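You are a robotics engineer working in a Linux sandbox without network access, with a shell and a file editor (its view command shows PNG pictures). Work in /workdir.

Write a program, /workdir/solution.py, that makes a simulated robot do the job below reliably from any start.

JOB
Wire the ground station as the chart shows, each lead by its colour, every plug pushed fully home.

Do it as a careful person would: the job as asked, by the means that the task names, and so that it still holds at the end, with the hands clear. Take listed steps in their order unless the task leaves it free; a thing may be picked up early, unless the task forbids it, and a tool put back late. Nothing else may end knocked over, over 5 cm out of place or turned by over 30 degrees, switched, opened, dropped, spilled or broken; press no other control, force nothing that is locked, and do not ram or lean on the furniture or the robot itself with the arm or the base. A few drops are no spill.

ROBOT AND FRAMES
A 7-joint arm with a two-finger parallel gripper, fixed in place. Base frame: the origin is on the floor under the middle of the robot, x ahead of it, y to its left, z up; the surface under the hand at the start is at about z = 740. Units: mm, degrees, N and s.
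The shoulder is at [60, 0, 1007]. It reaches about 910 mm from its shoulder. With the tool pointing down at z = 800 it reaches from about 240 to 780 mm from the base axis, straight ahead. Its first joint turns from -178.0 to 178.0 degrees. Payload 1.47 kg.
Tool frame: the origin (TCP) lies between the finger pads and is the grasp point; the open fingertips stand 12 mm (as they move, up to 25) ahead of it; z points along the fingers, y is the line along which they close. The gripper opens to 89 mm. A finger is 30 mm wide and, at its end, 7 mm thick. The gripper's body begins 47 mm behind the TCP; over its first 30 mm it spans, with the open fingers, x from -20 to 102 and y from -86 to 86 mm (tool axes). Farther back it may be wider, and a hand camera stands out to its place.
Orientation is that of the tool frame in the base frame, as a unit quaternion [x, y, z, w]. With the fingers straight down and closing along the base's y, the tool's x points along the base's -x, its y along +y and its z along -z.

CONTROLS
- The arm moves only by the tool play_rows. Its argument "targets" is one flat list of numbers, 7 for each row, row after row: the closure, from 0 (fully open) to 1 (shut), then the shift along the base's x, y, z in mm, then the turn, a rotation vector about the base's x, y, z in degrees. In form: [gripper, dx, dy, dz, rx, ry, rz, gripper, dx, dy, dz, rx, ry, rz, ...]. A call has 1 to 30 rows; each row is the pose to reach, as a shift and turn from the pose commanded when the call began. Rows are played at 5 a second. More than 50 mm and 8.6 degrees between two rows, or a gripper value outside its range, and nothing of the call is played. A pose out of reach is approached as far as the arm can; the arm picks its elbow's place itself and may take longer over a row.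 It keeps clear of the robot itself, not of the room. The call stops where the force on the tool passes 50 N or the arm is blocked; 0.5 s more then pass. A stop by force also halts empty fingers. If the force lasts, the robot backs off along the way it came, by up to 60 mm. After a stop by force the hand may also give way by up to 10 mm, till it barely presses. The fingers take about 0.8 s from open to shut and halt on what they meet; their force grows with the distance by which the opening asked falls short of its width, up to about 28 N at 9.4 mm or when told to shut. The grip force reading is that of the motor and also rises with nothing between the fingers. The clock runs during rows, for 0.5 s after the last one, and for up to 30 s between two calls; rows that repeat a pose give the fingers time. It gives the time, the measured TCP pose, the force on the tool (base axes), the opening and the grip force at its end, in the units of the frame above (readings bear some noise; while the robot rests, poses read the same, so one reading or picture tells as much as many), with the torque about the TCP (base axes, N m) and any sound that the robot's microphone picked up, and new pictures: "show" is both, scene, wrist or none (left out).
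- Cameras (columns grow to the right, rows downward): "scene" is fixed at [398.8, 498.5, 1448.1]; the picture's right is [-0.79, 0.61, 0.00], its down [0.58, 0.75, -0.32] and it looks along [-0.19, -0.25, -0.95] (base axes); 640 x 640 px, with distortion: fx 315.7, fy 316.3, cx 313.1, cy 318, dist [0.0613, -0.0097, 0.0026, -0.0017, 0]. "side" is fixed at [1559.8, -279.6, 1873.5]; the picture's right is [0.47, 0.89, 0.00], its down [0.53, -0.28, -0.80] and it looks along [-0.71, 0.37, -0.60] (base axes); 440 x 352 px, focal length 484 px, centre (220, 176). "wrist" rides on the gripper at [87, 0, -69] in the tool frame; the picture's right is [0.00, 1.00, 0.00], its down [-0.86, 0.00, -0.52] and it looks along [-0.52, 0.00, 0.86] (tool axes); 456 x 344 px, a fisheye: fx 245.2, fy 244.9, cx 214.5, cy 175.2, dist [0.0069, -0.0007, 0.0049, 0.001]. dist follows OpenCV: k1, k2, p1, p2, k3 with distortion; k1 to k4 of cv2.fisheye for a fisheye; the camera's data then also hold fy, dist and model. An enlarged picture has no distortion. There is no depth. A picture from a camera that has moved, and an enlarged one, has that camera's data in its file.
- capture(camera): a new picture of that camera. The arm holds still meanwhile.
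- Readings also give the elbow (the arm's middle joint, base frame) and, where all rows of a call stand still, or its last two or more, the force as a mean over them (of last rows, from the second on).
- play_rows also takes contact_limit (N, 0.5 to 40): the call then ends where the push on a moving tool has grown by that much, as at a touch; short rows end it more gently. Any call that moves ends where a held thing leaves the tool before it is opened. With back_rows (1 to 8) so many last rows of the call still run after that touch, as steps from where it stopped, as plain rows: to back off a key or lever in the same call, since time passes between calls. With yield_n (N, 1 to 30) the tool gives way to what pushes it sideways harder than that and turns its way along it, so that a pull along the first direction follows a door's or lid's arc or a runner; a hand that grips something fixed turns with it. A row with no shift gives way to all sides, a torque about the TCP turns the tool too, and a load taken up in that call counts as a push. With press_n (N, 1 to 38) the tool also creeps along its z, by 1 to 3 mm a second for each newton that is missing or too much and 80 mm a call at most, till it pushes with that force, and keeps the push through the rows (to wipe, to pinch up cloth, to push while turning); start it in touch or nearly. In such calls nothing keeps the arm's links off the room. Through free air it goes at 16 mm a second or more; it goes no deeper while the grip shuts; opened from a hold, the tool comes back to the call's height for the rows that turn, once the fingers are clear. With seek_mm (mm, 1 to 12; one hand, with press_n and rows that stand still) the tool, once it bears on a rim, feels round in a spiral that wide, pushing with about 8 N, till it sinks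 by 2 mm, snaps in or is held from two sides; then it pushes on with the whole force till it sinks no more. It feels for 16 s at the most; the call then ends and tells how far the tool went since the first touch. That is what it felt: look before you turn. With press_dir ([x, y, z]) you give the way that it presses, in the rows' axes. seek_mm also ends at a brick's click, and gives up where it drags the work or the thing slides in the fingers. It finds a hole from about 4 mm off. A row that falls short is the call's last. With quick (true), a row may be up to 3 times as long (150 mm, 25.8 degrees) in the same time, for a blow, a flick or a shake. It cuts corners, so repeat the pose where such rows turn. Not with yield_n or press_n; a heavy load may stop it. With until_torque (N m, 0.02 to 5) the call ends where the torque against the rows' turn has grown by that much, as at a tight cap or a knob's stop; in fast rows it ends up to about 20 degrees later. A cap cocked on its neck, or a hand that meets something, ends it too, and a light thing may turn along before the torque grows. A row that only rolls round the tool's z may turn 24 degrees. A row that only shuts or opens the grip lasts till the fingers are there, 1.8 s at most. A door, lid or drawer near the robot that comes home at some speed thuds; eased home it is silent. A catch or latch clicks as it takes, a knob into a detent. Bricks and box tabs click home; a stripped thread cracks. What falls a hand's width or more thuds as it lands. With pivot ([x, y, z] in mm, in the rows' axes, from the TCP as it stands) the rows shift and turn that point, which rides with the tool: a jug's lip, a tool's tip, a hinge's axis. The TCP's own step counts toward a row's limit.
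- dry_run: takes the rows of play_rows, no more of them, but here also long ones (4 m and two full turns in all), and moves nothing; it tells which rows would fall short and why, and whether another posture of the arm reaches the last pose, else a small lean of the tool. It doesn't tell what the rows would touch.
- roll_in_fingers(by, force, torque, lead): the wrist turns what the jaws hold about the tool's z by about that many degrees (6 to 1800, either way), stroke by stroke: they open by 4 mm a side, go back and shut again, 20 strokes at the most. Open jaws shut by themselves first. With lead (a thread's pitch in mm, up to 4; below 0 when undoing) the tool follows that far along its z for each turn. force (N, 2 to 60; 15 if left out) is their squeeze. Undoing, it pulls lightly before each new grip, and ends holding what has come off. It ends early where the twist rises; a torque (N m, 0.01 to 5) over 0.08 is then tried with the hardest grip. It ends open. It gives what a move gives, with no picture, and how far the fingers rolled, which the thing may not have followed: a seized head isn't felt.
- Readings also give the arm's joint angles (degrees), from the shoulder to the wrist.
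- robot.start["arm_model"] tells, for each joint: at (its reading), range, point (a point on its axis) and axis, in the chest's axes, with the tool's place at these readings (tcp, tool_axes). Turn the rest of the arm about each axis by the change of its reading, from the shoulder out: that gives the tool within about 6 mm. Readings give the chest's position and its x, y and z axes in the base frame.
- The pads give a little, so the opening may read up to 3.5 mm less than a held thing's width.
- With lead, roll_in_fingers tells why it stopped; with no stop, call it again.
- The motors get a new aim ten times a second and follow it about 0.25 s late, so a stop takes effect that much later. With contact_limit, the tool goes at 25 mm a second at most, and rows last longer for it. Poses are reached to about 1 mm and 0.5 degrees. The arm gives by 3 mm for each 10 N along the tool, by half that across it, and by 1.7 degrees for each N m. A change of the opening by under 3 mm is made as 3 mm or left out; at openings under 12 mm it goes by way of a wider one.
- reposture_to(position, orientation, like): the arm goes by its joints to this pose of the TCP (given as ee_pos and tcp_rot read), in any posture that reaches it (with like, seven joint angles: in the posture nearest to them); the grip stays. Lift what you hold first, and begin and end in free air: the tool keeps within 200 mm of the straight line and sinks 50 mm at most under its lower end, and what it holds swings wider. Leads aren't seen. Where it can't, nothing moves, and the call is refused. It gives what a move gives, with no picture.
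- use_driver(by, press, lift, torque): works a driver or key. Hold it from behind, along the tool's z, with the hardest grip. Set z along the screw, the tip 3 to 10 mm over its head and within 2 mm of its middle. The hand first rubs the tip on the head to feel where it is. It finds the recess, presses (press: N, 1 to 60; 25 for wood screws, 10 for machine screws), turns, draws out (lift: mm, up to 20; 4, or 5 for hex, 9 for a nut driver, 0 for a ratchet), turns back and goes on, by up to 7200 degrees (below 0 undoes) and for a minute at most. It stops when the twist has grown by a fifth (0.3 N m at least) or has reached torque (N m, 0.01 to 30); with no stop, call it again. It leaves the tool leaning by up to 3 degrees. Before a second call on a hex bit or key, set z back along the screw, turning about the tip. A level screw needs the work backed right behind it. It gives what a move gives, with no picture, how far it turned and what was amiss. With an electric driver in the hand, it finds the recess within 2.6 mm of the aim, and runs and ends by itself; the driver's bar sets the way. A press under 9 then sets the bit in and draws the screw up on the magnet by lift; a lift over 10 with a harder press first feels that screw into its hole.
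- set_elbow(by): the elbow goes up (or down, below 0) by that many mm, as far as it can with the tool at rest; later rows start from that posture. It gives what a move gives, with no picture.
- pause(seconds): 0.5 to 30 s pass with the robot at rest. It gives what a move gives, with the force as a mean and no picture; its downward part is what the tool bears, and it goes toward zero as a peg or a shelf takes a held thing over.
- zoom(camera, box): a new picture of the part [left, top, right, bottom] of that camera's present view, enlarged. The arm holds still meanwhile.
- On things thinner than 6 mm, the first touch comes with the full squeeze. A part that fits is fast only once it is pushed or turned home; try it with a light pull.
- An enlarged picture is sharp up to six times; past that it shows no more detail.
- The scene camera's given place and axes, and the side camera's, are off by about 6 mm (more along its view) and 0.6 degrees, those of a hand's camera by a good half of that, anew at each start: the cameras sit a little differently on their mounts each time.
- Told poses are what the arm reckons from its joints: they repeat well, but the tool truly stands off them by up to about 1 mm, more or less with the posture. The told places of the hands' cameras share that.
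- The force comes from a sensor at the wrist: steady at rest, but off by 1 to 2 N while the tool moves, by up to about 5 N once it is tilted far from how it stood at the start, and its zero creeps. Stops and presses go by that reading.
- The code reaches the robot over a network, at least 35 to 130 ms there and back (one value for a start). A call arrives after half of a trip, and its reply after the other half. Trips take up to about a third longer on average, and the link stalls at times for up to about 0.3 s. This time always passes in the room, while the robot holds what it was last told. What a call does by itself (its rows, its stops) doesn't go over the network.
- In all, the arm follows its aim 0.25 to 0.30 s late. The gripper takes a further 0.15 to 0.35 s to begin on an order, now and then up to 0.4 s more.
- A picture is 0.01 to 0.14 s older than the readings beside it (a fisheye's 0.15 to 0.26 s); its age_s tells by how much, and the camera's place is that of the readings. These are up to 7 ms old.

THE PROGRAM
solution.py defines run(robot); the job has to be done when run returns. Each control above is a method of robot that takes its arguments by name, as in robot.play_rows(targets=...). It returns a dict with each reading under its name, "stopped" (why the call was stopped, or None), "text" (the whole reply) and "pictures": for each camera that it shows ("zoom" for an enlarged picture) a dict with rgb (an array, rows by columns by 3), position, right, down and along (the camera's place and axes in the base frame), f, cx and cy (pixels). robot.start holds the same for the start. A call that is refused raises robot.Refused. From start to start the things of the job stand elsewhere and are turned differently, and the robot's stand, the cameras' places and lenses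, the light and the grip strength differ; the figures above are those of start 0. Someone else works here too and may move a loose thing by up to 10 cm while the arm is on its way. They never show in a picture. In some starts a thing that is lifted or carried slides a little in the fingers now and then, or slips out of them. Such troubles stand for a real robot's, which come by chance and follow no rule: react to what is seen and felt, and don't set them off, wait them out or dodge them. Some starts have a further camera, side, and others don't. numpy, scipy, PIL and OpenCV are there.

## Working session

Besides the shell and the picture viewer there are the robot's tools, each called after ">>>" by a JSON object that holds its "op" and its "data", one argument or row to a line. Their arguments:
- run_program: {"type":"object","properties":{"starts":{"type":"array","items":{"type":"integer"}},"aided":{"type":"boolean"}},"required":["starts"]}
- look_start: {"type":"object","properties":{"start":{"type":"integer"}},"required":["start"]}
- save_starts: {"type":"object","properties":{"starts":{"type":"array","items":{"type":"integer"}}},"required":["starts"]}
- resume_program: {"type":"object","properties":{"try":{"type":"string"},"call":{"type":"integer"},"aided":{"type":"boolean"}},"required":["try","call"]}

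Start 0 reads:
clock: 0.0
ee_pos: [102.1, 347.8, 1029.7]
tcp_rot: [0.0, 1.0, -0.001, 0.0]
wrist_force: [0.0, 0.0, 0.0]
wrist_torque: [0.0, 0.0, 0.0]
opening: 88.7
grasp_force: 0.0
joint angles: [82.3, -24.9, 0.6, 130.7, 0.3, 74.3, -97.2]
elbow: [49.0, -75.0, 1295.1]
chest position: [-0.1, -0.0, 1007.1]
chest axes: [[1.0, 0.0004, 0.0], [-0.0004, 1.0, 0.0], [0.0, 0.0, 1.0]]
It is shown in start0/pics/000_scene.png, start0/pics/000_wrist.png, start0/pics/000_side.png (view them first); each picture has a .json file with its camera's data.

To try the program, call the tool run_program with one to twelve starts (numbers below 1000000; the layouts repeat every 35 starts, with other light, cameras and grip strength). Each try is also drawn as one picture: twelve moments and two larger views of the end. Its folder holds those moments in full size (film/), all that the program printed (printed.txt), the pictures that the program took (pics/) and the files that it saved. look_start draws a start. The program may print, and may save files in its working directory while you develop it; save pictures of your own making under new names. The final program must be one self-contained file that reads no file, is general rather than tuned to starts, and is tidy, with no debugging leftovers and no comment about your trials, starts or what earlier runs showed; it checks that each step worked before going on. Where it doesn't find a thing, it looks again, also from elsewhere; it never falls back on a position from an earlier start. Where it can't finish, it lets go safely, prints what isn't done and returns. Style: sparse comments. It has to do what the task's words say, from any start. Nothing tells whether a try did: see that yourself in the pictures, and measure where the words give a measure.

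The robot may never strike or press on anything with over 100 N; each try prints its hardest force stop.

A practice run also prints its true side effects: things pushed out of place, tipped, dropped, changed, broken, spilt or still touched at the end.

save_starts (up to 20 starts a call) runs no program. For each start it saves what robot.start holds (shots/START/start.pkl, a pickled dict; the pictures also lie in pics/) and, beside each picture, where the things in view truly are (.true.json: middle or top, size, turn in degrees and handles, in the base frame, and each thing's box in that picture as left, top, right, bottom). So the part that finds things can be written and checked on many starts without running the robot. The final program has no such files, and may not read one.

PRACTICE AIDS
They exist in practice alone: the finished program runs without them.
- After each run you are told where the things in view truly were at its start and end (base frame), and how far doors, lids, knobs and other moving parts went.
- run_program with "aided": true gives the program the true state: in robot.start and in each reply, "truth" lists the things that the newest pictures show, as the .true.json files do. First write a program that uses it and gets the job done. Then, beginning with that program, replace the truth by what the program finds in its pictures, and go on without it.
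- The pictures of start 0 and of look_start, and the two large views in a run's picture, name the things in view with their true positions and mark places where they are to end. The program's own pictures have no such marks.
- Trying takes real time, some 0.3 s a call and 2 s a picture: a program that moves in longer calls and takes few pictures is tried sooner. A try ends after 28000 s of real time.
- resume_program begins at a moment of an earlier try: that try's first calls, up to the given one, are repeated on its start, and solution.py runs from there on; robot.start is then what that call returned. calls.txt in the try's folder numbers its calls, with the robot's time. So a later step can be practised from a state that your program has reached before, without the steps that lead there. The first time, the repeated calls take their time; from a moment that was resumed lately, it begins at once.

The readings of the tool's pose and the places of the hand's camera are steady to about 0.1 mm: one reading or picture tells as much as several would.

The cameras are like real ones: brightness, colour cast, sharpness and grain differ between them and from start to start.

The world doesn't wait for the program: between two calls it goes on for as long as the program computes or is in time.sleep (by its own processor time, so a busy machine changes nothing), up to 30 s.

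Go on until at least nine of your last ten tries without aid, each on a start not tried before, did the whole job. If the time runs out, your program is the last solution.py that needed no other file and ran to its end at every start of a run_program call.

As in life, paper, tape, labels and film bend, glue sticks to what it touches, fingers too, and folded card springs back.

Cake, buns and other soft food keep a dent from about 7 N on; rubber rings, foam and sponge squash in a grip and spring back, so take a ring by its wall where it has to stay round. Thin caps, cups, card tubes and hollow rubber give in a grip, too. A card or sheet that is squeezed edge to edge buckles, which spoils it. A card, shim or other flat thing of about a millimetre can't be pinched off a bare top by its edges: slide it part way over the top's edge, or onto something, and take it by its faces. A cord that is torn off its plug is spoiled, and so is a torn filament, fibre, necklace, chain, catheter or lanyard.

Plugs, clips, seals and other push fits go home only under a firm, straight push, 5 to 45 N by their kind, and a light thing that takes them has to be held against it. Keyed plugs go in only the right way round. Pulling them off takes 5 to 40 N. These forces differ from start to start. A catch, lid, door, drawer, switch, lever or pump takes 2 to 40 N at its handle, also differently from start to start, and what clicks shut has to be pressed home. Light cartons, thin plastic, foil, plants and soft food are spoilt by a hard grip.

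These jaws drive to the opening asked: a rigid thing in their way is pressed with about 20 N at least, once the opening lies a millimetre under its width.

```bash
cd /workdir; ls -laR . | head -50; cat start0/pics/*.json; nproc; python3 -V; pip list 2>/dev/null
```

```text
.:
total 16
drwxr-xr-x  4 agent agent 4096 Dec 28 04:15 .
drwxr-xr-x 22 root  root  4096 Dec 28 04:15 ..
drwxr-xr-x  2 agent agent 4096 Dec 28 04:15 pics
drwxr-xr-x  3 agent agent 4096 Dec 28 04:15 start0

./pics:
total 8
drwxr-xr-x 2 agent agent 4096 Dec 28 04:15 .
drwxr-xr-x 4 agent agent 4096 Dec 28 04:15 ..

./start0:
total 12
drwxr-xr-x 3 agent agent 4096 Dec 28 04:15 .
drwxr-xr-x 4 agent agent 4096 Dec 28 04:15 ..
drwxr-xr-x 2 agent agent 4096 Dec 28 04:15 pics

./start0/pics:
total 1072
drwxr-xr-x 2 agent agent   4096 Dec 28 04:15 .
drwxr-xr-x 3 agent agent   4096 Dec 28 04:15 ..
-rw-r--r-- 1 agent agent    272 Jan  1  1970 000_scene.json
-rw-r--r-- 1 agent agent 629689 Jan  1  1970 000_scene.png
-rw-r--r-- 1 agent agent    196 Jan  1  1970 000_side.json
-rw-r--r-- 1 agent agent 230175 Jan  1  1970 000_side.png
-rw-r--r-- 1 agent agent    269 Jan  1  1970 000_wrist.json
-rw-r--r-- 1 agent agent 211377 Jan  1  1970 000_wrist.png
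{"position": [398.8, 498.5, 1448.1], "right": [-0.7926, 0.6097, 0.0], "down": [0.578, 0.7514, -0.3183], "along": [-0.1941, -0.2523, -0.948], "f": 315.7, "cx": 313.1, "cy": 318.0, "fy": 316.3, "dist": [0.0613, -0.0097, 0.0026, -0.0017, 0], "model": "radial", "age_s": 0.09}{"position": [1559.8, -279.6, 1873.5], "right": [0.4655, 0.885, 0.0], "down": [0.5326, -0.2801, -0.7987], "along": [-0.7069, 0.3718, -0.6017], "f": 483.6, "cx": 220.0, "cy": 176.0, "age_s": 0.109}{"position": [14.9, 348.2, 1099.3], "right": [-0.0015, 1.0, -0.0016], "down": [0.8562, 0.0022, 0.5166], "along": [0.5166, -0.0005, -0.8562], "f": 245.2, "cx": 214.5, "cy": 175.2, "fy": 244.9, "dist": [0.0069, -0.0007, 0.0049, 0.001], "model": "fisheye", "age_s": 0.197}2
Python 3.13.15
```

View /workdir/start0/pics/000_scene.png

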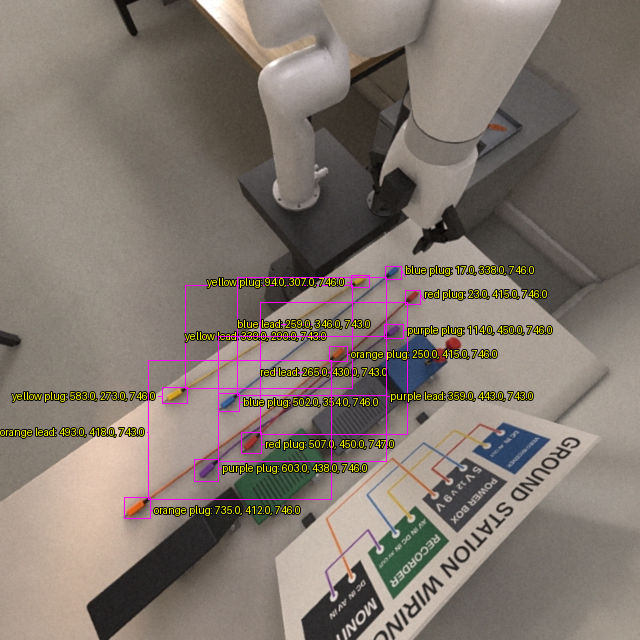

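View /workdir/start0/pics/000_wrist.png

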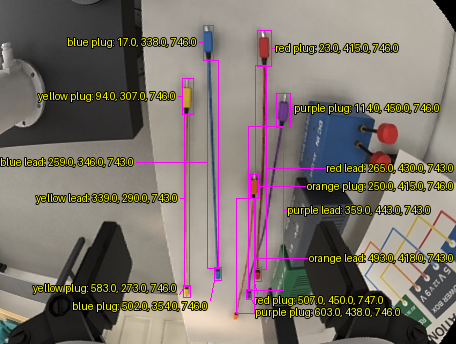

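View /workdir/start0/pics/000_side.png

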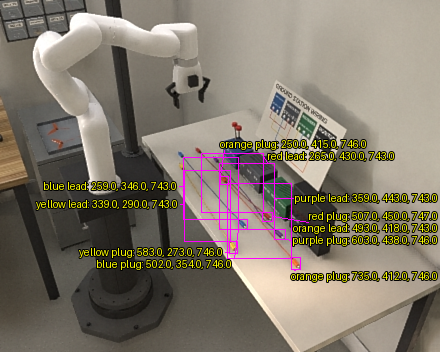

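>>> {"op": "save_starts", "data": {
  "starts": [0,1,2,3,4,5,6,7,8,9,10,11,12,13,14,15,16,17,18,19]
}}

```text
shots/0: start.pkl, pics/000_scene.true.json, pics/000_wrist.true.json, pics/000_side.true.json
shots/1: start.pkl, pics/000_scene.true.json, pics/000_wrist.true.json, pics/000_side.true.json
shots/2: start.pkl, pics/000_scene.true.json, pics/000_wrist.true.json, pics/000_side.true.json
shots/3: start.pkl, pics/000_scene.true.json, pics/000_wrist.true.json, pics/000_side.true.json
shots/4: start.pkl, pics/000_scene.true.json, pics/000_wrist.true.json, pics/000_side.true.json
shots/5: start.pkl, pics/000_scene.true.json, pics/000_wrist.true.json, pics/000_side.true.json
shots/6: start.pkl, pics/000_scene.true.json, pics/000_wrist.true.json, pics/000_side.true.json
shots/7: start.pkl, pics/000_scene.true.json, pics/000_wrist.true.json, pics/000_side.true.json
shots/8: start.pkl, pics/000_scene.true.json, pics/000_wrist.true.json, pics/000_side.true.json
shots/9: start.pkl, pics/000_scene.true.json, pics/000_wrist.true.json, pics/000_side.true.json
shots/10: start.pkl, pics/000_scene.true.json, pics/000_wrist.true.json, pics/000_side.true.json
shots/11: start.pkl, pics/000_scene.true.json, pics/000_wrist.true.json, pics/000_side.true.json
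shots/12: start.pkl, pics/000_scene.true.json, pics/000_wrist.true.json, pics/000_side.true.json
shots/13: start.pkl, pics/000_scene.true.json, pics/000_wrist.true.json, pics/000_side.true.json
shots/14: start.pkl, pics/000_scene.true.json, pics/000_wrist.true.json, pics/000_side.true.json
shots/15: start.pkl, pics/000_scene.true.json, pics/000_wrist.true.json, pics/000_side.true.json
shots/16: start.pkl, pics/000_scene.true.json, pics/000_wrist.true.json, pics/000_side.true.json
shots/17: start.pkl, pics/000_scene.true.json, pics/000_wrist.true.json, pics/000_side.true.json
shots/18: start.pkl, pics/000_scene.true.json, pics/000_wrist.true.json, pics/000_side.true.json
shots/19: start.pkl, pics/000_scene.true.json, pics/000_wrist.true.json, pics/000_side.true.json
```

```bash
cd /workdir; ls -R shots | head -40; cat shots/0/pics/*.true.json; python3 -c "
import pickle
d=pickle.load(open('shots/0/start.pkl','rb'))
for k,v in d.items():
    if k!='pictures': print(k, ':', v)
print({k:{a:(b.shape if hasattr(b,'shape') else b) for a,b in v.items()} for k,v in d['pictures'].items()})
"; python3 -c "
import cv2, scipy, numpy; print(cv2.__version__, scipy.__version__, numpy.__version__)"; free -g
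```

```text
shots:
0
1
10
11
12
13
14
15
16
17
18
19
2
3
4
5
6
7
8
9

shots/0:
pics
start.pkl

shots/0/pics:
000_scene.json
000_scene.png
000_scene.true.json
000_side.json
000_side.png
000_side.true.json
000_wrist.json
000_wrist.png
000_wrist.true.json

shots/1:
pics
start.pkl
{"time_s": 0.0, "things": [{"name": "red lead", "centre": [265.0, 430.0, 743.0], "corners": [[45.0, 416.0, 746.0], [45.0, 416.0, 746.0], [484.0, 447.0, 747.0], [484.0, 447.0, 747.0]], "top_z": 747.0, "box": [260, 302, 407, 434]}, {"name": "red plug", "centre": [23.0, 415.0, 746.0], "size": [13.0, 13.0, 50.0], "yaw": 94.0, "tilt": 90, "foot_top_z": [740.0, 753.0], "box": [405, 290, 420, 304]}, {"name": "red plug", "centre": [507.0, 450.0, 747.0], "size": [13.0, 13.0, 50.0], "yaw": -83.0, "tilt": 89, "foot_top_z": [740.0, 754.0], "box": [241, 432, 261, 453]}, {"name": "yellow lead", "centre": [339.0, 290.0, 743.0], "corners": [[119.0, 305.0, 746.0], [558.0, 275.0, 746.0], [558.0, 275.0, 746.0], [119.0, 305.0, 746.0]], "top_z": 747.0, "box": [185, 285, 352, 388]}, {"name": "yellow plug", "centre": [94.0, 307.0, 746.0], "size": [13.0, 13.0, 54.0], "yaw": 86.0, "tilt": 90, "foot_top_z": [740.0, 753.0], "box": [351, 275, 369, 287]}, {"name": "yellow plug", "centre": [583.0, 273.0, 746.0], "size": [13.0, 13.0, 54.0], "yaw": -94.0, "tilt": 90, "foot_top_z": [740.0, 753.0], "box": [162, 387, 187, 403]}, {"name": "blue lead", "centre": [259.0, 346.0, 743.0], "corners": [[39.0, 339.0, 746.0], [39.0, 339.0, 746.0], [479.0, 353.0, 746.0], [479.0, 353.0, 746.0]], "top_z": 747.0, "box": [237, 277, 386, 395]}, {"name": "blue plug", "centre": [17.0, 338.0, 746.0], "size": [13.0, 13.0, 50.0], "yaw": 92.0, "tilt": 90, "foot_top_z": [740.0, 753.0], "box": [385, 266, 401, 279]}, {"name": "blue plug", "centre": [502.0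, 354.0, 746.0], "size": [13.0, 13.0, 50.0], "yaw": -88.0, "tilt": 90, "foot_top_z": [740.0, 753.0], "box": [218, 393, 239, 411]}, {"name": "orange lead", "centre": [493.0, 418.0, 743.0], "corners": [[273.0, 416.0, 746.0], [273.0, 416.0, 746.0], [712.0, 412.0, 746.0], [712.0, 412.0, 746.0]], "top_z": 747.0, "box": [148, 360, 331, 499]}, {"name": "orange plug", "centre": [250.0, 415.0, 746.0], "size": [13.0, 13.0, 50.0], "yaw": 93.0, "tilt": 90, "foot_top_z": [740.0, 753.0], "box": [329, 346, 347, 361]}, {"name": "orange plug", "centre": [735.0, 412.0, 746.0], "size": [13.0, 13.0, 50.0], "yaw": -92.0, "tilt": 90, "foot_top_z": [740.0, 753.0], "box": [124, 497, 150, 518]}, {"name": "purple lead", "centre": [359.0, 443.0, 743.0], "corners": [[139.0, 450.0, 746.0], [578.0, 436.0, 746.0], [578.0, 436.0, 746.0], [139.0, 450.0, 746.0]], "top_z": 747.0, "box": [218, 336, 386, 461]}, {"name": "purple plug", "centre": [114.0, 450.0, 746.0], "size": [13.0, 13.0, 54.0], "yaw": 89.0, "tilt": 90, "foot_top_z": [740.0, 753.0], "box": [384, 324, 403, 338]}, {"name": "purple plug", "centre": [603.0, 438.0, 746.0], "size": [13.0, 13.0, 54.0], "yaw": -85.0, "tilt": 90, "foot_top_z": [740.0, 753.0], "box": [194, 459, 218, 481]}]}{"time_s": 0.0, "things": [{"name": "red lead", "centre": [265.0, 430.0, 743.0], "corners": [[45.0, 416.0, 746.0], [45.0, 416.0, 746.0], [484.0, 447.0, 747.0], [484.0, 447.0, 747.0]], "top_z": 747.0, "box": [201, 153, 263, 212]}, {"name": "red plug", "centre": [23.0, 415.0, 746.0], "size": [13.0, 13.0, 50.0], "yaw": 94.0, "tilt": 90, "foot_top_z": [740.0, 753.0]}, {"name": "red plug", "centre": [507.0, 450.0, 747.0], "size": [13.0, 13.0, 50.0], "yaw": -83.0, "tilt": 89, "foot_top_z": [740.0, 754.0], "box": [262, 212, 272, 221]}, {"name": "yellow lead", "centre": [339.0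, 290.0, 743.0], "corners": [[119.0, 305.0, 746.0], [558.0, 275.0, 746.0], [558.0, 275.0, 746.0], [119.0, 305.0, 746.0]], "top_z": 747.0, "box": [184, 170, 230, 241]}, {"name": "yellow plug", "centre": [94.0, 307.0, 746.0], "size": [13.0, 13.0, 54.0], "yaw": 86.0, "tilt": 90, "foot_top_z": [740.0, 753.0]}, {"name": "yellow plug", "centre": [583.0, 273.0, 746.0], "size": [13.0, 13.0, 54.0], "yaw": -94.0, "tilt": 90, "foot_top_z": [740.0, 753.0], "box": [229, 241, 237, 253]}, {"name": "blue lead", "centre": [259.0, 346.0, 743.0], "corners": [[39.0, 339.0, 746.0], [39.0, 339.0, 746.0], [479.0, 353.0, 746.0], [479.0, 353.0, 746.0]], "top_z": 747.0, "box": [183, 157, 238, 219]}, {"name": "blue plug", "centre": [17.0, 338.0, 746.0], "size": [13.0, 13.0, 50.0], "yaw": 92.0, "tilt": 90, "foot_top_z": [740.0, 753.0]}, {"name": "blue plug", "centre": [502.0, 354.0, 746.0], "size": [13.0, 13.0, 50.0], "yaw": -88.0, "tilt": 90, "foot_top_z": [740.0, 753.0], "box": [238, 219, 247, 229]}, {"name": "orange lead", "centre": [493.0, 418.0, 743.0], "corners": [[273.0, 416.0, 746.0], [273.0, 416.0, 746.0], [712.0, 412.0, 746.0], [712.0, 412.0, 746.0]], "top_z": 747.0, "box": [227, 183, 291, 258]}, {"name": "orange plug", "centre": [250.0, 415.0, 746.0], "size": [13.0, 13.0, 50.0], "yaw": 93.0, "tilt": 90, "foot_top_z": [740.0, 753.0], "box": [220, 176, 228, 184]}, {"name": "orange plug", "centre": [735.0, 412.0, 746.0], "size": [13.0, 13.0, 50.0], "yaw": -92.0, "tilt": 90, "foot_top_z": [740.0, 753.0], "box": [291, 257, 300, 269]}, {"name": "purple lead", "centre": [359.0, 443.0, 743.0], "corners": [[139.0, 450.0, 746.0], [578.0, 436.0, 746.0], [578.0, 436.0, 746.0], [139.0, 450.0, 746.0]], "top_z": 747.0, "box": [219, 163, 274, 229]}, {"name": "purple plug", "centre": [114.0, 450.0, 746.0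], "size": [13.0, 13.0, 54.0], "yaw": 89.0, "tilt": 90, "foot_top_z": [740.0, 753.0]}, {"name": "purple plug", "centre": [603.0, 438.0, 746.0], "size": [13.0, 13.0, 54.0], "yaw": -85.0, "tilt": 90, "foot_top_z": [740.0, 753.0], "box": [274, 229, 285, 239]}]}{"time_s": 0.0, "things": [{"name": "red lead", "centre": [265.0, 430.0, 743.0], "corners": [[45.0, 416.0, 746.0], [45.0, 416.0, 746.0], [484.0, 447.0, 747.0], [484.0, 447.0, 747.0]], "top_z": 747.0, "box": [255, 65, 266, 269]}, {"name": "red plug", "centre": [23.0, 415.0, 746.0], "size": [13.0, 13.0, 50.0], "yaw": 94.0, "tilt": 90, "foot_top_z": [740.0, 753.0], "box": [257, 30, 271, 66]}, {"name": "red plug", "centre": [507.0, 450.0, 747.0], "size": [13.0, 13.0, 50.0], "yaw": -83.0, "tilt": 89, "foot_top_z": [740.0, 754.0], "box": [254, 267, 261, 281]}, {"name": "yellow lead", "centre": [339.0, 290.0, 743.0], "corners": [[119.0, 305.0, 746.0], [558.0, 275.0, 746.0], [558.0, 275.0, 746.0], [119.0, 305.0, 746.0]], "top_z": 747.0, "box": [184, 114, 189, 286]}, {"name": "yellow plug", "centre": [94.0, 307.0, 746.0], "size": [13.0, 13.0, 54.0], "yaw": 86.0, "tilt": 90, "foot_top_z": [740.0, 753.0], "box": [182, 78, 193, 114]}, {"name": "yellow plug", "centre": [583.0, 273.0, 746.0], "size": [13.0, 13.0, 54.0], "yaw": -94.0, "tilt": 90, "foot_top_z": [740.0, 753.0], "box": [183, 285, 190, 297]}, {"name": "blue lead", "centre": [259.0, 346.0, 743.0], "corners": [[39.0, 339.0, 746.0], [39.0, 339.0, 746.0], [479.0, 353.0, 746.0], [479.0, 353.0, 746.0]], "top_z": 747.0, "box": [207, 60, 218, 268]}, {"name": "blue plug", "centre": [17.0, 338.0, 746.0], "size": [13.0, 13.0, 50.0], "yaw": 92.0, "tilt": 90, "foot_top_z": [740.0, 753.0], "box": [203, 25, 213, 60]}, {"name": "blue plug", "centre": [502.0, 354.0, 746.0], "size": [13.0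, 13.0, 50.0], "yaw": -88.0, "tilt": 90, "foot_top_z": [740.0, 753.0], "box": [214, 267, 221, 280]}, {"name": "orange lead", "centre": [493.0, 418.0, 743.0], "corners": [[273.0, 416.0, 746.0], [273.0, 416.0, 746.0], [712.0, 412.0, 746.0], [712.0, 412.0, 746.0]], "top_z": 747.0, "box": [236, 198, 254, 313]}, {"name": "orange plug", "centre": [250.0, 415.0, 746.0], "size": [13.0, 13.0, 50.0], "yaw": 93.0, "tilt": 90, "foot_top_z": [740.0, 753.0], "box": [250, 174, 258, 198]}, {"name": "orange plug", "centre": [735.0, 412.0, 746.0], "size": [13.0, 13.0, 50.0], "yaw": -92.0, "tilt": 90, "foot_top_z": [740.0, 753.0]}, {"name": "purple lead", "centre": [359.0, 443.0, 743.0], "corners": [[139.0, 450.0, 746.0], [578.0, 436.0, 746.0], [578.0, 436.0, 746.0], [139.0, 450.0, 746.0]], "top_z": 747.0, "box": [248, 126, 283, 290]}, {"name": "purple plug", "centre": [114.0, 450.0, 746.0], "size": [13.0, 13.0, 54.0], "yaw": 89.0, "tilt": 90, "foot_top_z": [740.0, 753.0], "box": [276, 93, 290, 127]}, {"name": "purple plug", "centre": [603.0, 438.0, 746.0], "size": [13.0, 13.0, 54.0], "yaw": -85.0, "tilt": 90, "foot_top_z": [740.0, 753.0], "box": [246, 289, 251, 299]}]}stopped : None
text : clock: 0.0
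ee_pos: [102.1, 347.8, 1029.7]
tcp_rot: [0.0, 1.0, -0.001, 0.0]
wrist_force: [0.0, 0.0, 0.0]
wrist_torque: [0.0, 0.0, 0.0]
opening: 88.7
grasp_force: 0.0
joint angles: [82.3, -24.9, 0.6, 130.7, 0.3, 74.3, -97.2]
elbow: [49.0, -75.0, 1295.1]
chest position: [-0.1, -0.0, 1007.1]
chest axes: [[1.0, 0.0004, 0.0], [-0.0004, 1.0, 0.0], [0.0, 0.0, 1.0]]
clock : 0.0
ee_pos : [102.1, 347.8, 1029.7]
tcp_rot : [0.0, 1.0, -0.001, 0.0]
wrist_force : [0.0, 0.0, 0.0]
wrist_torque : [0.0, 0.0, 0.0]
opening : 88.7
grasp_force : 0.0
joint angles : [82.3, -24.9, 0.6, 130.7, 0.3, 74.3, -97.2]
elbow : [49.0, -75.0, 1295.1]
chest position : [-0.1, -0.0, 1007.1]
chest axes : [[1.0, 0.0004, 0.0], [-0.0004, 1.0, 0.0], [0.0, 0.0, 1.0]]
arm_model : {'at': [82.32, -24.92, 0.62, 130.66, 0.29, 74.35, -97.2], 'range': [[-175.0, 175.0], [-116.0, 118.0], [-175.0, 175.0], [-3.0, 181.0], [-175.0, 175.0], [-95.0, 178.0], [-175.0, 175.0]], 'point': [[60.0, 0.0, 0.0], [60.0, 0.0, 0.0], [43.5, -122.3, 265.7], [49.3, -75.1, 287.8], [92.8, 272.9, 269.5], [92.8, 272.9, 269.5], [102.3, 348.1, 172.4]], 'axis': [[0.0, 0.0, 1.0], [-0.991, 0.1337, 0.0], [-0.0563, -0.4176, 0.9069], [-0.9923, 0.1239, -0.0046], [0.1205, 0.9549, -0.2713], [-0.9921, 0.1252, 0.0003], [-0.0005, -0.0016, -1.0]], 'slides': [False, False, False, False, False, False, False], 'tcp': [102.2, 347.9, 22.6], 'tool_axes': [[-1.0, 0.0, 0.0005], [0.0, 1.0, -0.0016], [-0.0005, -0.0016, -1.0]]}
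{'scene': {'position': (3,), 'right': (3,), 'down': (3,), 'along': (3,), 'f': 315.7, 'cx': 313.1, 'cy': 318.0, 'fy': 316.3, 'dist': (5,), 'model': 'radial', 'age_s': 0.09, 'rgb': (640, 640, 3)}, 'wrist': {'position': (3,), 'right': (3,), 'down': (3,), 'along': (3,), 'f': 245.2, 'cx': 214.5, 'cy': 175.2, 'fy': 244.9, 'dist': (4,), 'model': 'fisheye', 'age_s': 0.197, 'rgb': (344, 456, 3)}, 'side': {'position': (3,), 'right': (3,), 'down': (3,), 'along': (3,), 'f': 483.6, 'cx': 220.0, 'cy': 176.0, 'age_s': 0.109, 'rgb': (352, 440, 3)}}
4.12.0 1.16.1 2.3.5
               total        used        free      shared  buff/cache   available
Mem:               3           0           3           0           0           3
Swap:              0           0           0
```

>>> {"op": "save_starts", "data": {
  "starts": [20,21,22,23,24,25,26,27,28,29,30,31,32,33,34]
}}

```text
shots/20: start.pkl, pics/000_scene.true.json, pics/000_wrist.true.json, pics/000_side.true.json
shots/21: start.pkl, pics/000_scene.true.json, pics/000_wrist.true.json, pics/000_side.true.json
shots/22: start.pkl, pics/000_scene.true.json, pics/000_wrist.true.json, pics/000_side.true.json
shots/23: start.pkl, pics/000_scene.true.json, pics/000_wrist.true.json, pics/000_side.true.json
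shots/24: start.pkl, pics/000_scene.true.json, pics/000_wrist.true.json, pics/000_side.true.json
shots/25: start.pkl, pics/000_scene.true.json, pics/000_wrist.true.json, pics/000_side.true.json
shots/26: start.pkl, pics/000_scene.true.json, pics/000_wrist.true.json, pics/000_side.true.json
shots/27: start.pkl, pics/000_scene.true.json, pics/000_wrist.true.json, pics/000_side.true.json
shots/28: start.pkl, pics/000_scene.true.json, pics/000_wrist.true.json, pics/000_side.true.json
shots/29: start.pkl, pics/000_scene.true.json, pics/000_wrist.true.json, pics/000_side.true.json
shots/30: start.pkl, pics/000_scene.true.json, pics/000_wrist.true.json, pics/000_side.true.json
shots/31: start.pkl, pics/000_scene.true.json, pics/000_wrist.true.json, pics/000_side.true.json
shots/32: start.pkl, pics/000_scene.true.json, pics/000_wrist.true.json, pics/000_side.true.json
shots/33: start.pkl, pics/000_scene.true.json, pics/000_wrist.true.json, pics/000_side.true.json
shots/34: start.pkl, pics/000_scene.true.json, pics/000_wrist.true.json, pics/000_side.true.json
```

```bash
cd /workdir; mkdir -p tmp; cat > mont.py <<'E'
import cv2, numpy as np, sys
def mont(ims, cols, labels=None, size=None):
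    if size: ims=[cv2.resize(i,size,interpolation=cv2.INTER_AREA if i.shape[1]>size[0] else cv2.INTER_CUBIC) for i in ims]
    h=max(i.shape[0] for i in ims); w=max(i.shape[1] for i in ims)
    rows=(len(ims)+cols-1)//cols
    out=np.zeros((rows*h,cols*w,3),np.uint8)
    for k,i in enumerate(ims):
        r,c=divmod(k,cols); out[r*h:r*h+i.shape[0],c*w:c*w+i.shape[1]]=i
        if labels: cv2.putText(out,str(labels[k]),(c*w+4,r*h+18),0,0.6,(0,255,255),2)
    return out
if __name__=='__main__':
    o=sys.argv[1]; cols=int(sys.argv[2]); fs=sys.argv[3:]
    cv2.imwrite(o,mont([cv2.imread(f) for f in fs],cols,[f.split('/')[-1][:-4] for f in fs]))
E
python3 -c "
from mont import *
for a in range(0,18,6):
  cv2.imwrite(f'tmp/sc{a}.png',mont([cv2.imread(f'shots/{s}/pics/000_scene.png') for s in range(a,a+6)],3,list(range(a,a+6))))
cv2.imwrite(f'tmp/wr.png',mont([cv2.imread(f'shots/{s}/pics/000_wrist.png') for s in range(16)],4,list(range(16))))
"
```

```text
(no output)
```

View /workdir/tmp/sc0.png

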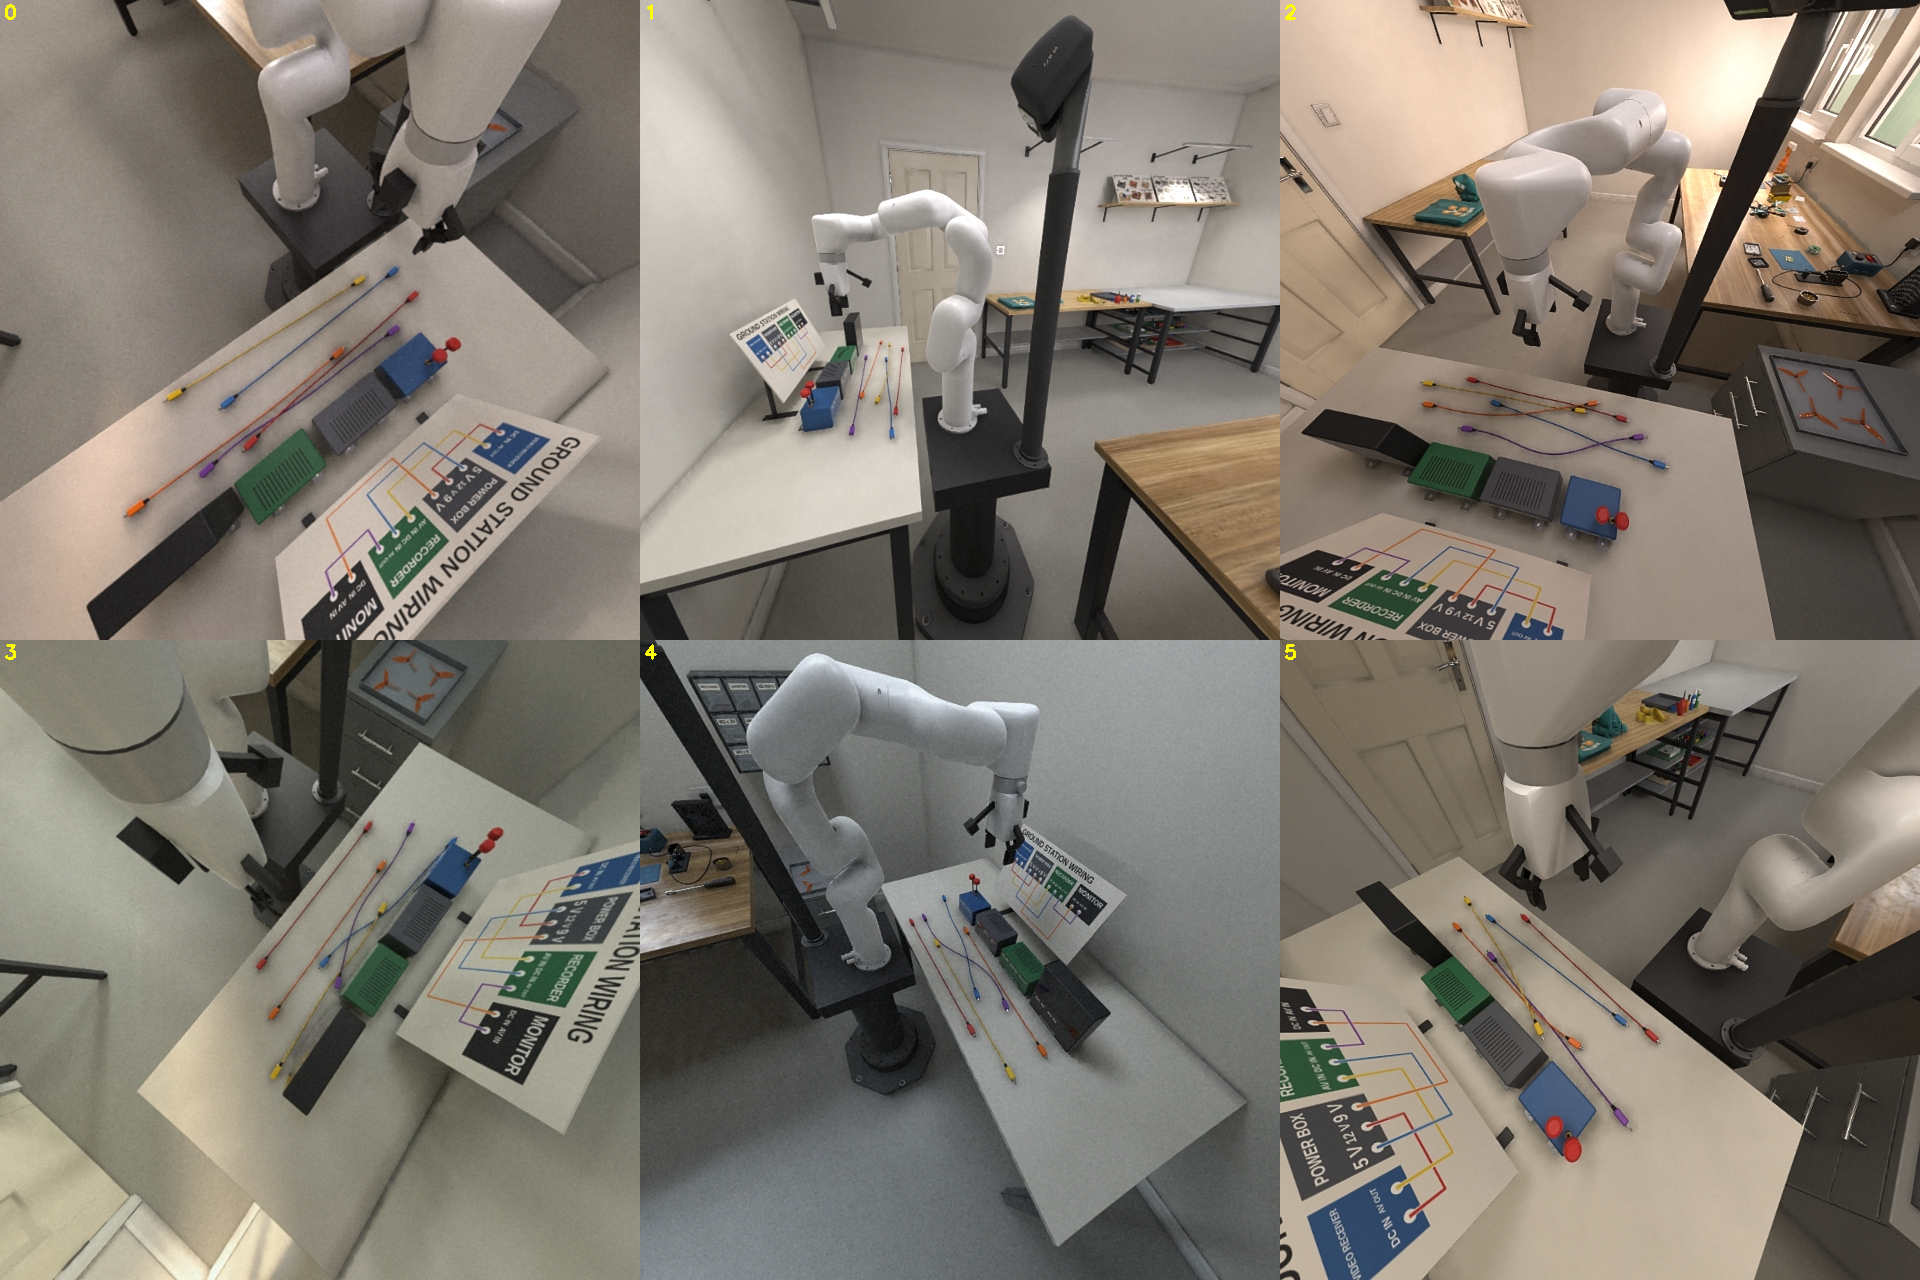

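View /workdir/tmp/wr.png

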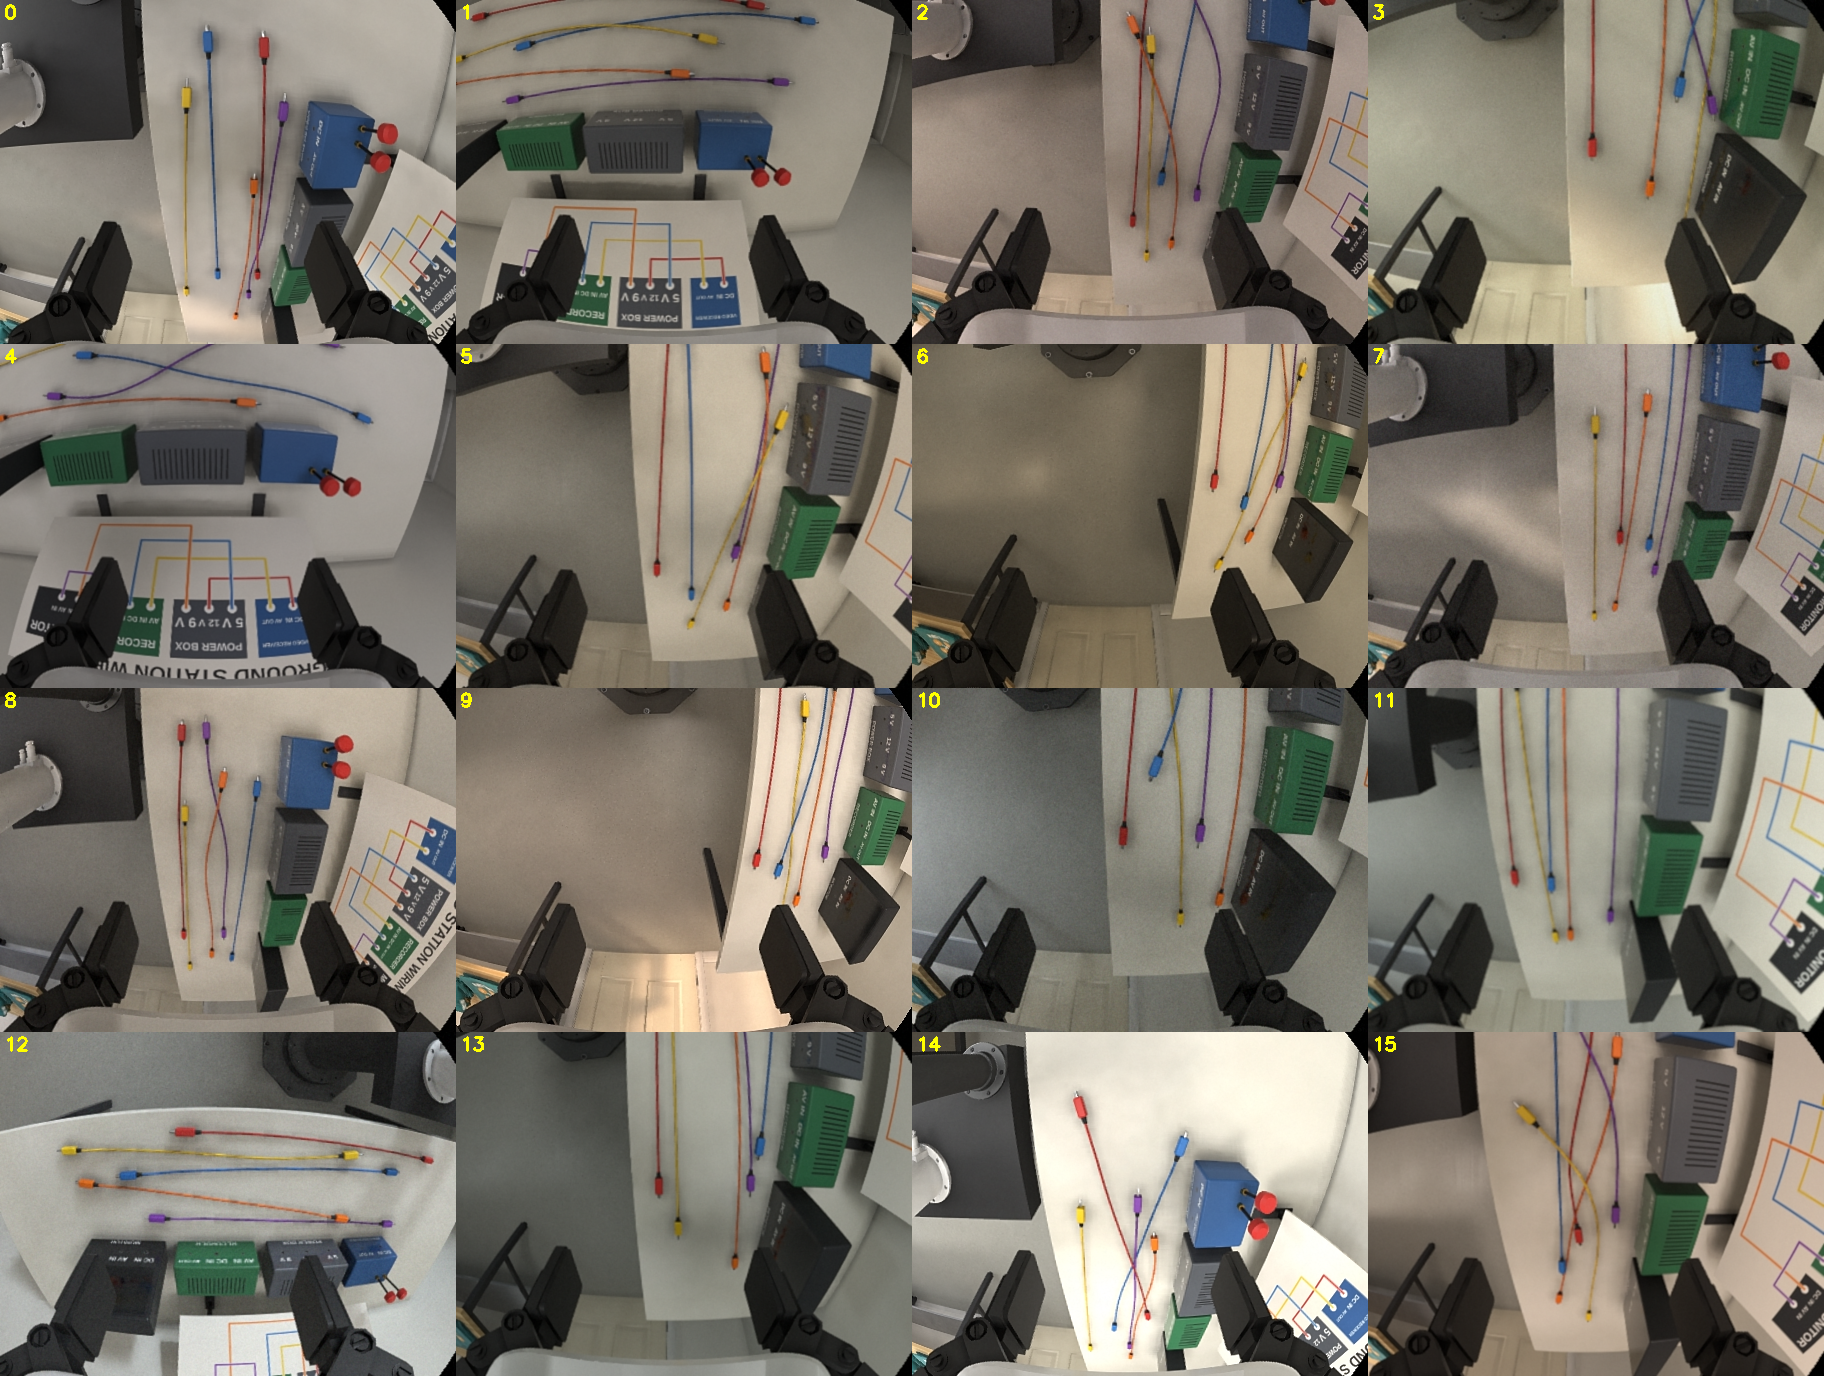

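```bash
cd /workdir; python3 -c "
from mont import *
cv2.imwrite(f'tmp/wr2.png',mont([cv2.imread(f'shots/{s}/pics/000_wrist.png') for s in range(16,35)],5,list(range(16,35)),(365,275)))
cv2.imwrite(f'tmp/scall.png',mont([cv2.imread(f'shots/{s}/pics/000_scene.png') for s in range(6,35)],6,list(range(6,35)),(320,320)))
import pickle, json, glob
for s in range(35):
  d=pickle.load(open(f'shots/{s}/start.pkl','rb'))
  th={}
  for f in glob.glob(f'shots/{s}/pics/*.true.json'):
    for t in json.load(open(f))['things']:
      th[(t['name'],tuple(t['centre']))]=t
  P=np.array([k[1] for k in th if 'plug' in k[0]])
  w=d['pictures']['wrist']
  print(s,d['ee_pos'],d['tcp_rot'],d['chest position'],len(P),P.min(0),P.max(0),set(k[0] for k in th if 'plug' not in k[0] and 'lead' not in k[0]),w['f'],w['cx'],w['cy'],w['rgb'].shape[:2], list(d['pictures']))
"
```

```text
0 [102.1, 347.8, 1029.7] [0.0, 1.0, -0.001, 0.0] [-0.1, -0.0, 1007.1] 10 [ 17. 273. 746.] [735. 450. 747.] set() 245.2 214.5 175.2 (344, 456) ['scene', 'wrist', 'side']
1 [413.6, -207.8, 1075.8] [0.0, 1.0, 0.0, 0.0] [0.0, 0.0, 1006.8] 10 [ 228. -674.  746.] [402.  25. 746.] set() 245.2 214.5 175.2 (344, 456) ['scene', 'wrist', 'side']
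2 [219.3, 339.1, 1078.5] [0.0, 1.0, 0.0, 0.0] [-0.0, -0.0, 1007.1] 10 [-95. 347. 746.] [623. 485. 747.] set() 245.2 214.5 175.2 (344, 456) ['scene', 'wrist', 'side']
3 [333.7, 316.7, 1026.4] [-0.001, 1.0, 0.0, 0.0] [-0.0, -0.2, 1007.0] 10 [-166.  332.  746.] [587. 545. 746.] set() 245.2 214.5 175.2 (344, 456) ['scene', 'wrist', 'side']
4 [468.3, -78.2, 1071.2] [0.0, 1.0, 0.0, 0.0] [-0.0, -0.0, 1007.1] 10 [ 239. -528.  746.] [413. 184. 746.] set() 245.2 214.5 175.2 (344, 456) ['scene', 'wrist', 'side']
5 [298.0, 304.7, 1030.5] [0.0, 1.0, -0.001, -0.001] [-0.1, 0.0, 1007.0] 10 [  5. 277. 746.] [721. 468. 747.] set() 245.2 214.5 175.2 (344, 456) ['scene', 'wrist', 'side']
6 [359.8, 154.0, 1118.5] [0.0, 1.0, 0.0, -0.001] [0.1, -0.1, 1007.0] 10 [-46. 331. 746.] [670. 501. 749.] set() 245.2 214.5 175.2 (344, 456) ['scene', 'wrist', 'side']
7 [192.4, 337.8, 1076.9] [-0.001, 1.0, 0.001, 0.001] [-0.2, -0.1, 1007.1] 10 [-98. 361. 746.] [653. 515. 746.] set() 245.2 214.5 175.2 (344, 456) ['scene', 'wrist', 'side']
8 [78.3, 376.1, 1110.8] [-0.001, 1.0, 0.0, 0.0] [-0.1, -0.0, 1007.2] 10 [ -8. 292. 746.] [636. 452. 747.] set() 245.2 214.5 175.2 (344, 456) ['scene', 'wrist', 'side']
9 [377.8, 102.7, 1089.9] [-0.002, 1.0, 0.0, 0.001] [0.0, 0.1, 1007.1] 10 [ 28. 275. 746.] [719. 449. 747.] set() 245.2 214.5 175.2 (344, 456) ['scene', 'wrist', 'side']
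10 [421.2, 327.4, 1029.8] [-0.002, 1.0, -0.002, 0.0] [-0.0, -0.0, 1006.9] 10 [-93. 325. 746.] [679. 512. 747.] set() 245.2 214.5 175.2 (344, 456) ['scene', 'wrist', 'side']
11 [161.1, 499.7, 1035.6] [0.0, 1.0, -0.001, 0.0] [0.1, -0.3, 1007.0] 10 [-160.  379.  746.] [482. 557. 746.] set() 245.2 214.5 175.2 (344, 456) ['scene', 'wrist', 'side']
12 [227.9, -446.1, 1047.5] [0.0, 1.0, 0.0, 0.001] [-0.0, -0.1, 1007.0] 10 [ 229. -688.  746.] [404.   4. 746.] set() 245.2 214.5 175.2 (344, 456) ['scene', 'wrist', 'side']
13 [399.9, 354.4, 1037.8] [0.0, 1.0, 0.0, 0.0] [-0.2, -0.0, 1007.2] 10 [-68. 338. 746.] [668. 514. 746.] set() 245.2 214.5 175.2 (344, 456) ['scene', 'wrist', 'side']
14 [11.1, 388.0, 1018.3] [-0.001, 1.0, 0.0, 0.0] [0.1, -0.0, 1006.9] 10 [-31. 281. 746.] [689. 467. 746.] set() 245.2 214.5 175.2 (344, 456) ['scene', 'wrist', 'side']
15 [198.4, 394.7, 1020.4] [-0.001, 1.0, -0.001, 0.0] [0.2, -0.0, 1007.0] 10 [-141.  316.  746.] [624. 450. 749.] set() 245.2 214.5 175.2 (344, 456) ['scene', 'wrist', 'side']
16 [80.1, 411.8, 1119.6] [0.0, 1.0, 0.0, 0.0] [0.0, -0.0, 1007.0] 10 [-97. 308. 746.] [596. 458. 747.] set() 245.2 214.5 175.2 (344, 456) ['scene', 'wrist', 'side']
17 [7.1, 512.9, 1050.5] [-0.002, 1.0, 0.001, 0.001] [0.0, -0.0, 1006.9] 10 [-43. 331. 746.] [623. 499. 746.] set() 245.2 214.5 175.2 (344, 456) ['scene', 'wrist', 'side']
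18 [125.0, 501.3, 1020.9] [0.001, 1.0, 0.0, -0.002] [0.0, -0.1, 1007.1] 10 [-169.  371.  746.] [603. 542. 746.] set() 245.2 214.5 175.2 (344, 456) ['scene', 'wrist', 'side']
19 [392.3, 4.9, 1107.5] [0.0, 1.0, 0.0, 0.0] [0.1, -0.0, 1006.8] 10 [ 235. -580.  746.] [406. 157. 747.] set() 245.2 214.5 175.2 (344, 456) ['scene', 'wrist', 'side']
20 [476.9, 219.8, 1014.0] [-0.001, 1.0, 0.0, 0.0] [-0.0, -0.1, 1006.9] 10 [ 60. 278. 746.] [732. 443. 746.] set() 245.2 214.5 175.2 (344, 456) ['scene', 'wrist', 'side']
21 [382.4, 91.9, 1115.3] [0.0, 1.0, 0.0, 0.001] [0.2, -0.0, 1007.1] 10 [-163.  273.  746.] [584. 446. 746.] set() 245.2 214.5 175.2 (344, 456) ['scene', 'wrist', 'side']
22 [-21.2, 404.3, 1042.3] [0.0, 1.0, 0.001, 0.0] [0.2, -0.2, 1007.0] 10 [-81. 358. 746.] [644. 501. 748.] set() 245.2 214.5 175.2 (344, 456) ['scene', 'wrist', 'side']
23 [-51.4, 449.8, 1110.5] [0.0, 1.0, 0.0, 0.0] [-0.1, -0.0, 1007.3] 10 [-100.  323.  746.] [562. 459. 747.] set() 245.2 214.5 175.2 (344, 456) ['scene', 'wrist', 'side']
24 [391.0, -27.7, 1044.6] [0.002, 1.0, 0.0, 0.0] [-0.0, 0.1, 1007.0] 10 [ 237. -709.  746.] [397.   3. 748.] set() 245.2 214.5 175.2 (344, 456) ['scene', 'wrist', 'side']
25 [160.9, -416.7, 1097.8] [0.0, 1.0, 0.0, 0.0] [-0.1, 0.1, 1007.0] 10 [ 258. -702.  746.] [418.  32. 746.] set() 245.2 214.5 175.2 (344, 456) ['scene', 'wrist', 'side']
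26 [148.4, -360.0, 1047.1] [0.0, 1.0, 0.0, 0.0] [-0.0, 0.1, 1007.0] 10 [ 240. -713.  746.] [405.  22. 746.] set() 245.2 214.5 175.2 (344, 456) ['scene', 'wrist', 'side']
27 [26.2, 522.4, 1103.9] [0.0, 1.0, 0.0, -0.001] [0.1, 0.1, 1007.0] 10 [-99. 373. 746.] [568. 567. 746.] set() 245.2 214.5 175.2 (344, 456) ['scene', 'wrist', 'side']
28 [383.2, 337.7, 1111.3] [0.0, 1.0, 0.0, 0.0] [-0.1, -0.1, 1007.0] 10 [-114.  316.  746.] [560. 533. 746.] set() 245.2 214.5 175.2 (344, 456) ['scene', 'wrist', 'side']
29 [369.4, 127.8, 1090.0] [0.0, 1.0, -0.001, -0.002] [0.0, -0.1, 1006.9] 10 [ 36. 279. 746.] [782. 450. 747.] set() 245.2 214.5 175.2 (344, 456) ['scene', 'wrist', 'side']
30 [135.9, 452.8, 1098.8] [-0.001, 1.0, 0.0, 0.0] [0.1, 0.1, 1007.1] 10 [  3. 321. 746.] [592. 492. 746.] set() 245.2 214.5 175.2 (344, 456) ['scene', 'wrist', 'side']
31 [448.1, -144.9, 1095.0] [0.001, 1.0, 0.001, 0.0] [0.1, -0.2, 1007.0] 10 [ 249. -751.  746.] [415. -24. 747.] set() 245.2 214.5 175.2 (344, 456) ['scene', 'wrist', 'side']
32 [417.4, 333.2, 1079.0] [0.0, 1.0, 0.0, 0.0] [0.3, -0.1, 1007.1] 10 [-110.  339.  746.] [636. 514. 748.] set() 245.2 214.5 175.2 (344, 456) ['scene', 'wrist', 'side']
33 [183.7, 453.6, 1067.7] [0.0, 1.0, 0.0, 0.0] [-0.2, -0.1, 1007.0] 10 [-119.  297.  746.] [563. 431. 747.] set() 245.2 214.5 175.2 (344, 456) ['scene', 'wrist', 'side']
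34 [276.0, 288.9, 1053.9] [-0.002, 1.0, 0.0, 0.0] [0.0, 0.1, 1006.9] 10 [-75. 369. 746.] [717. 597. 746.] set() 245.2 214.5 175.2 (344, 456) ['scene', 'wrist', 'side']
```

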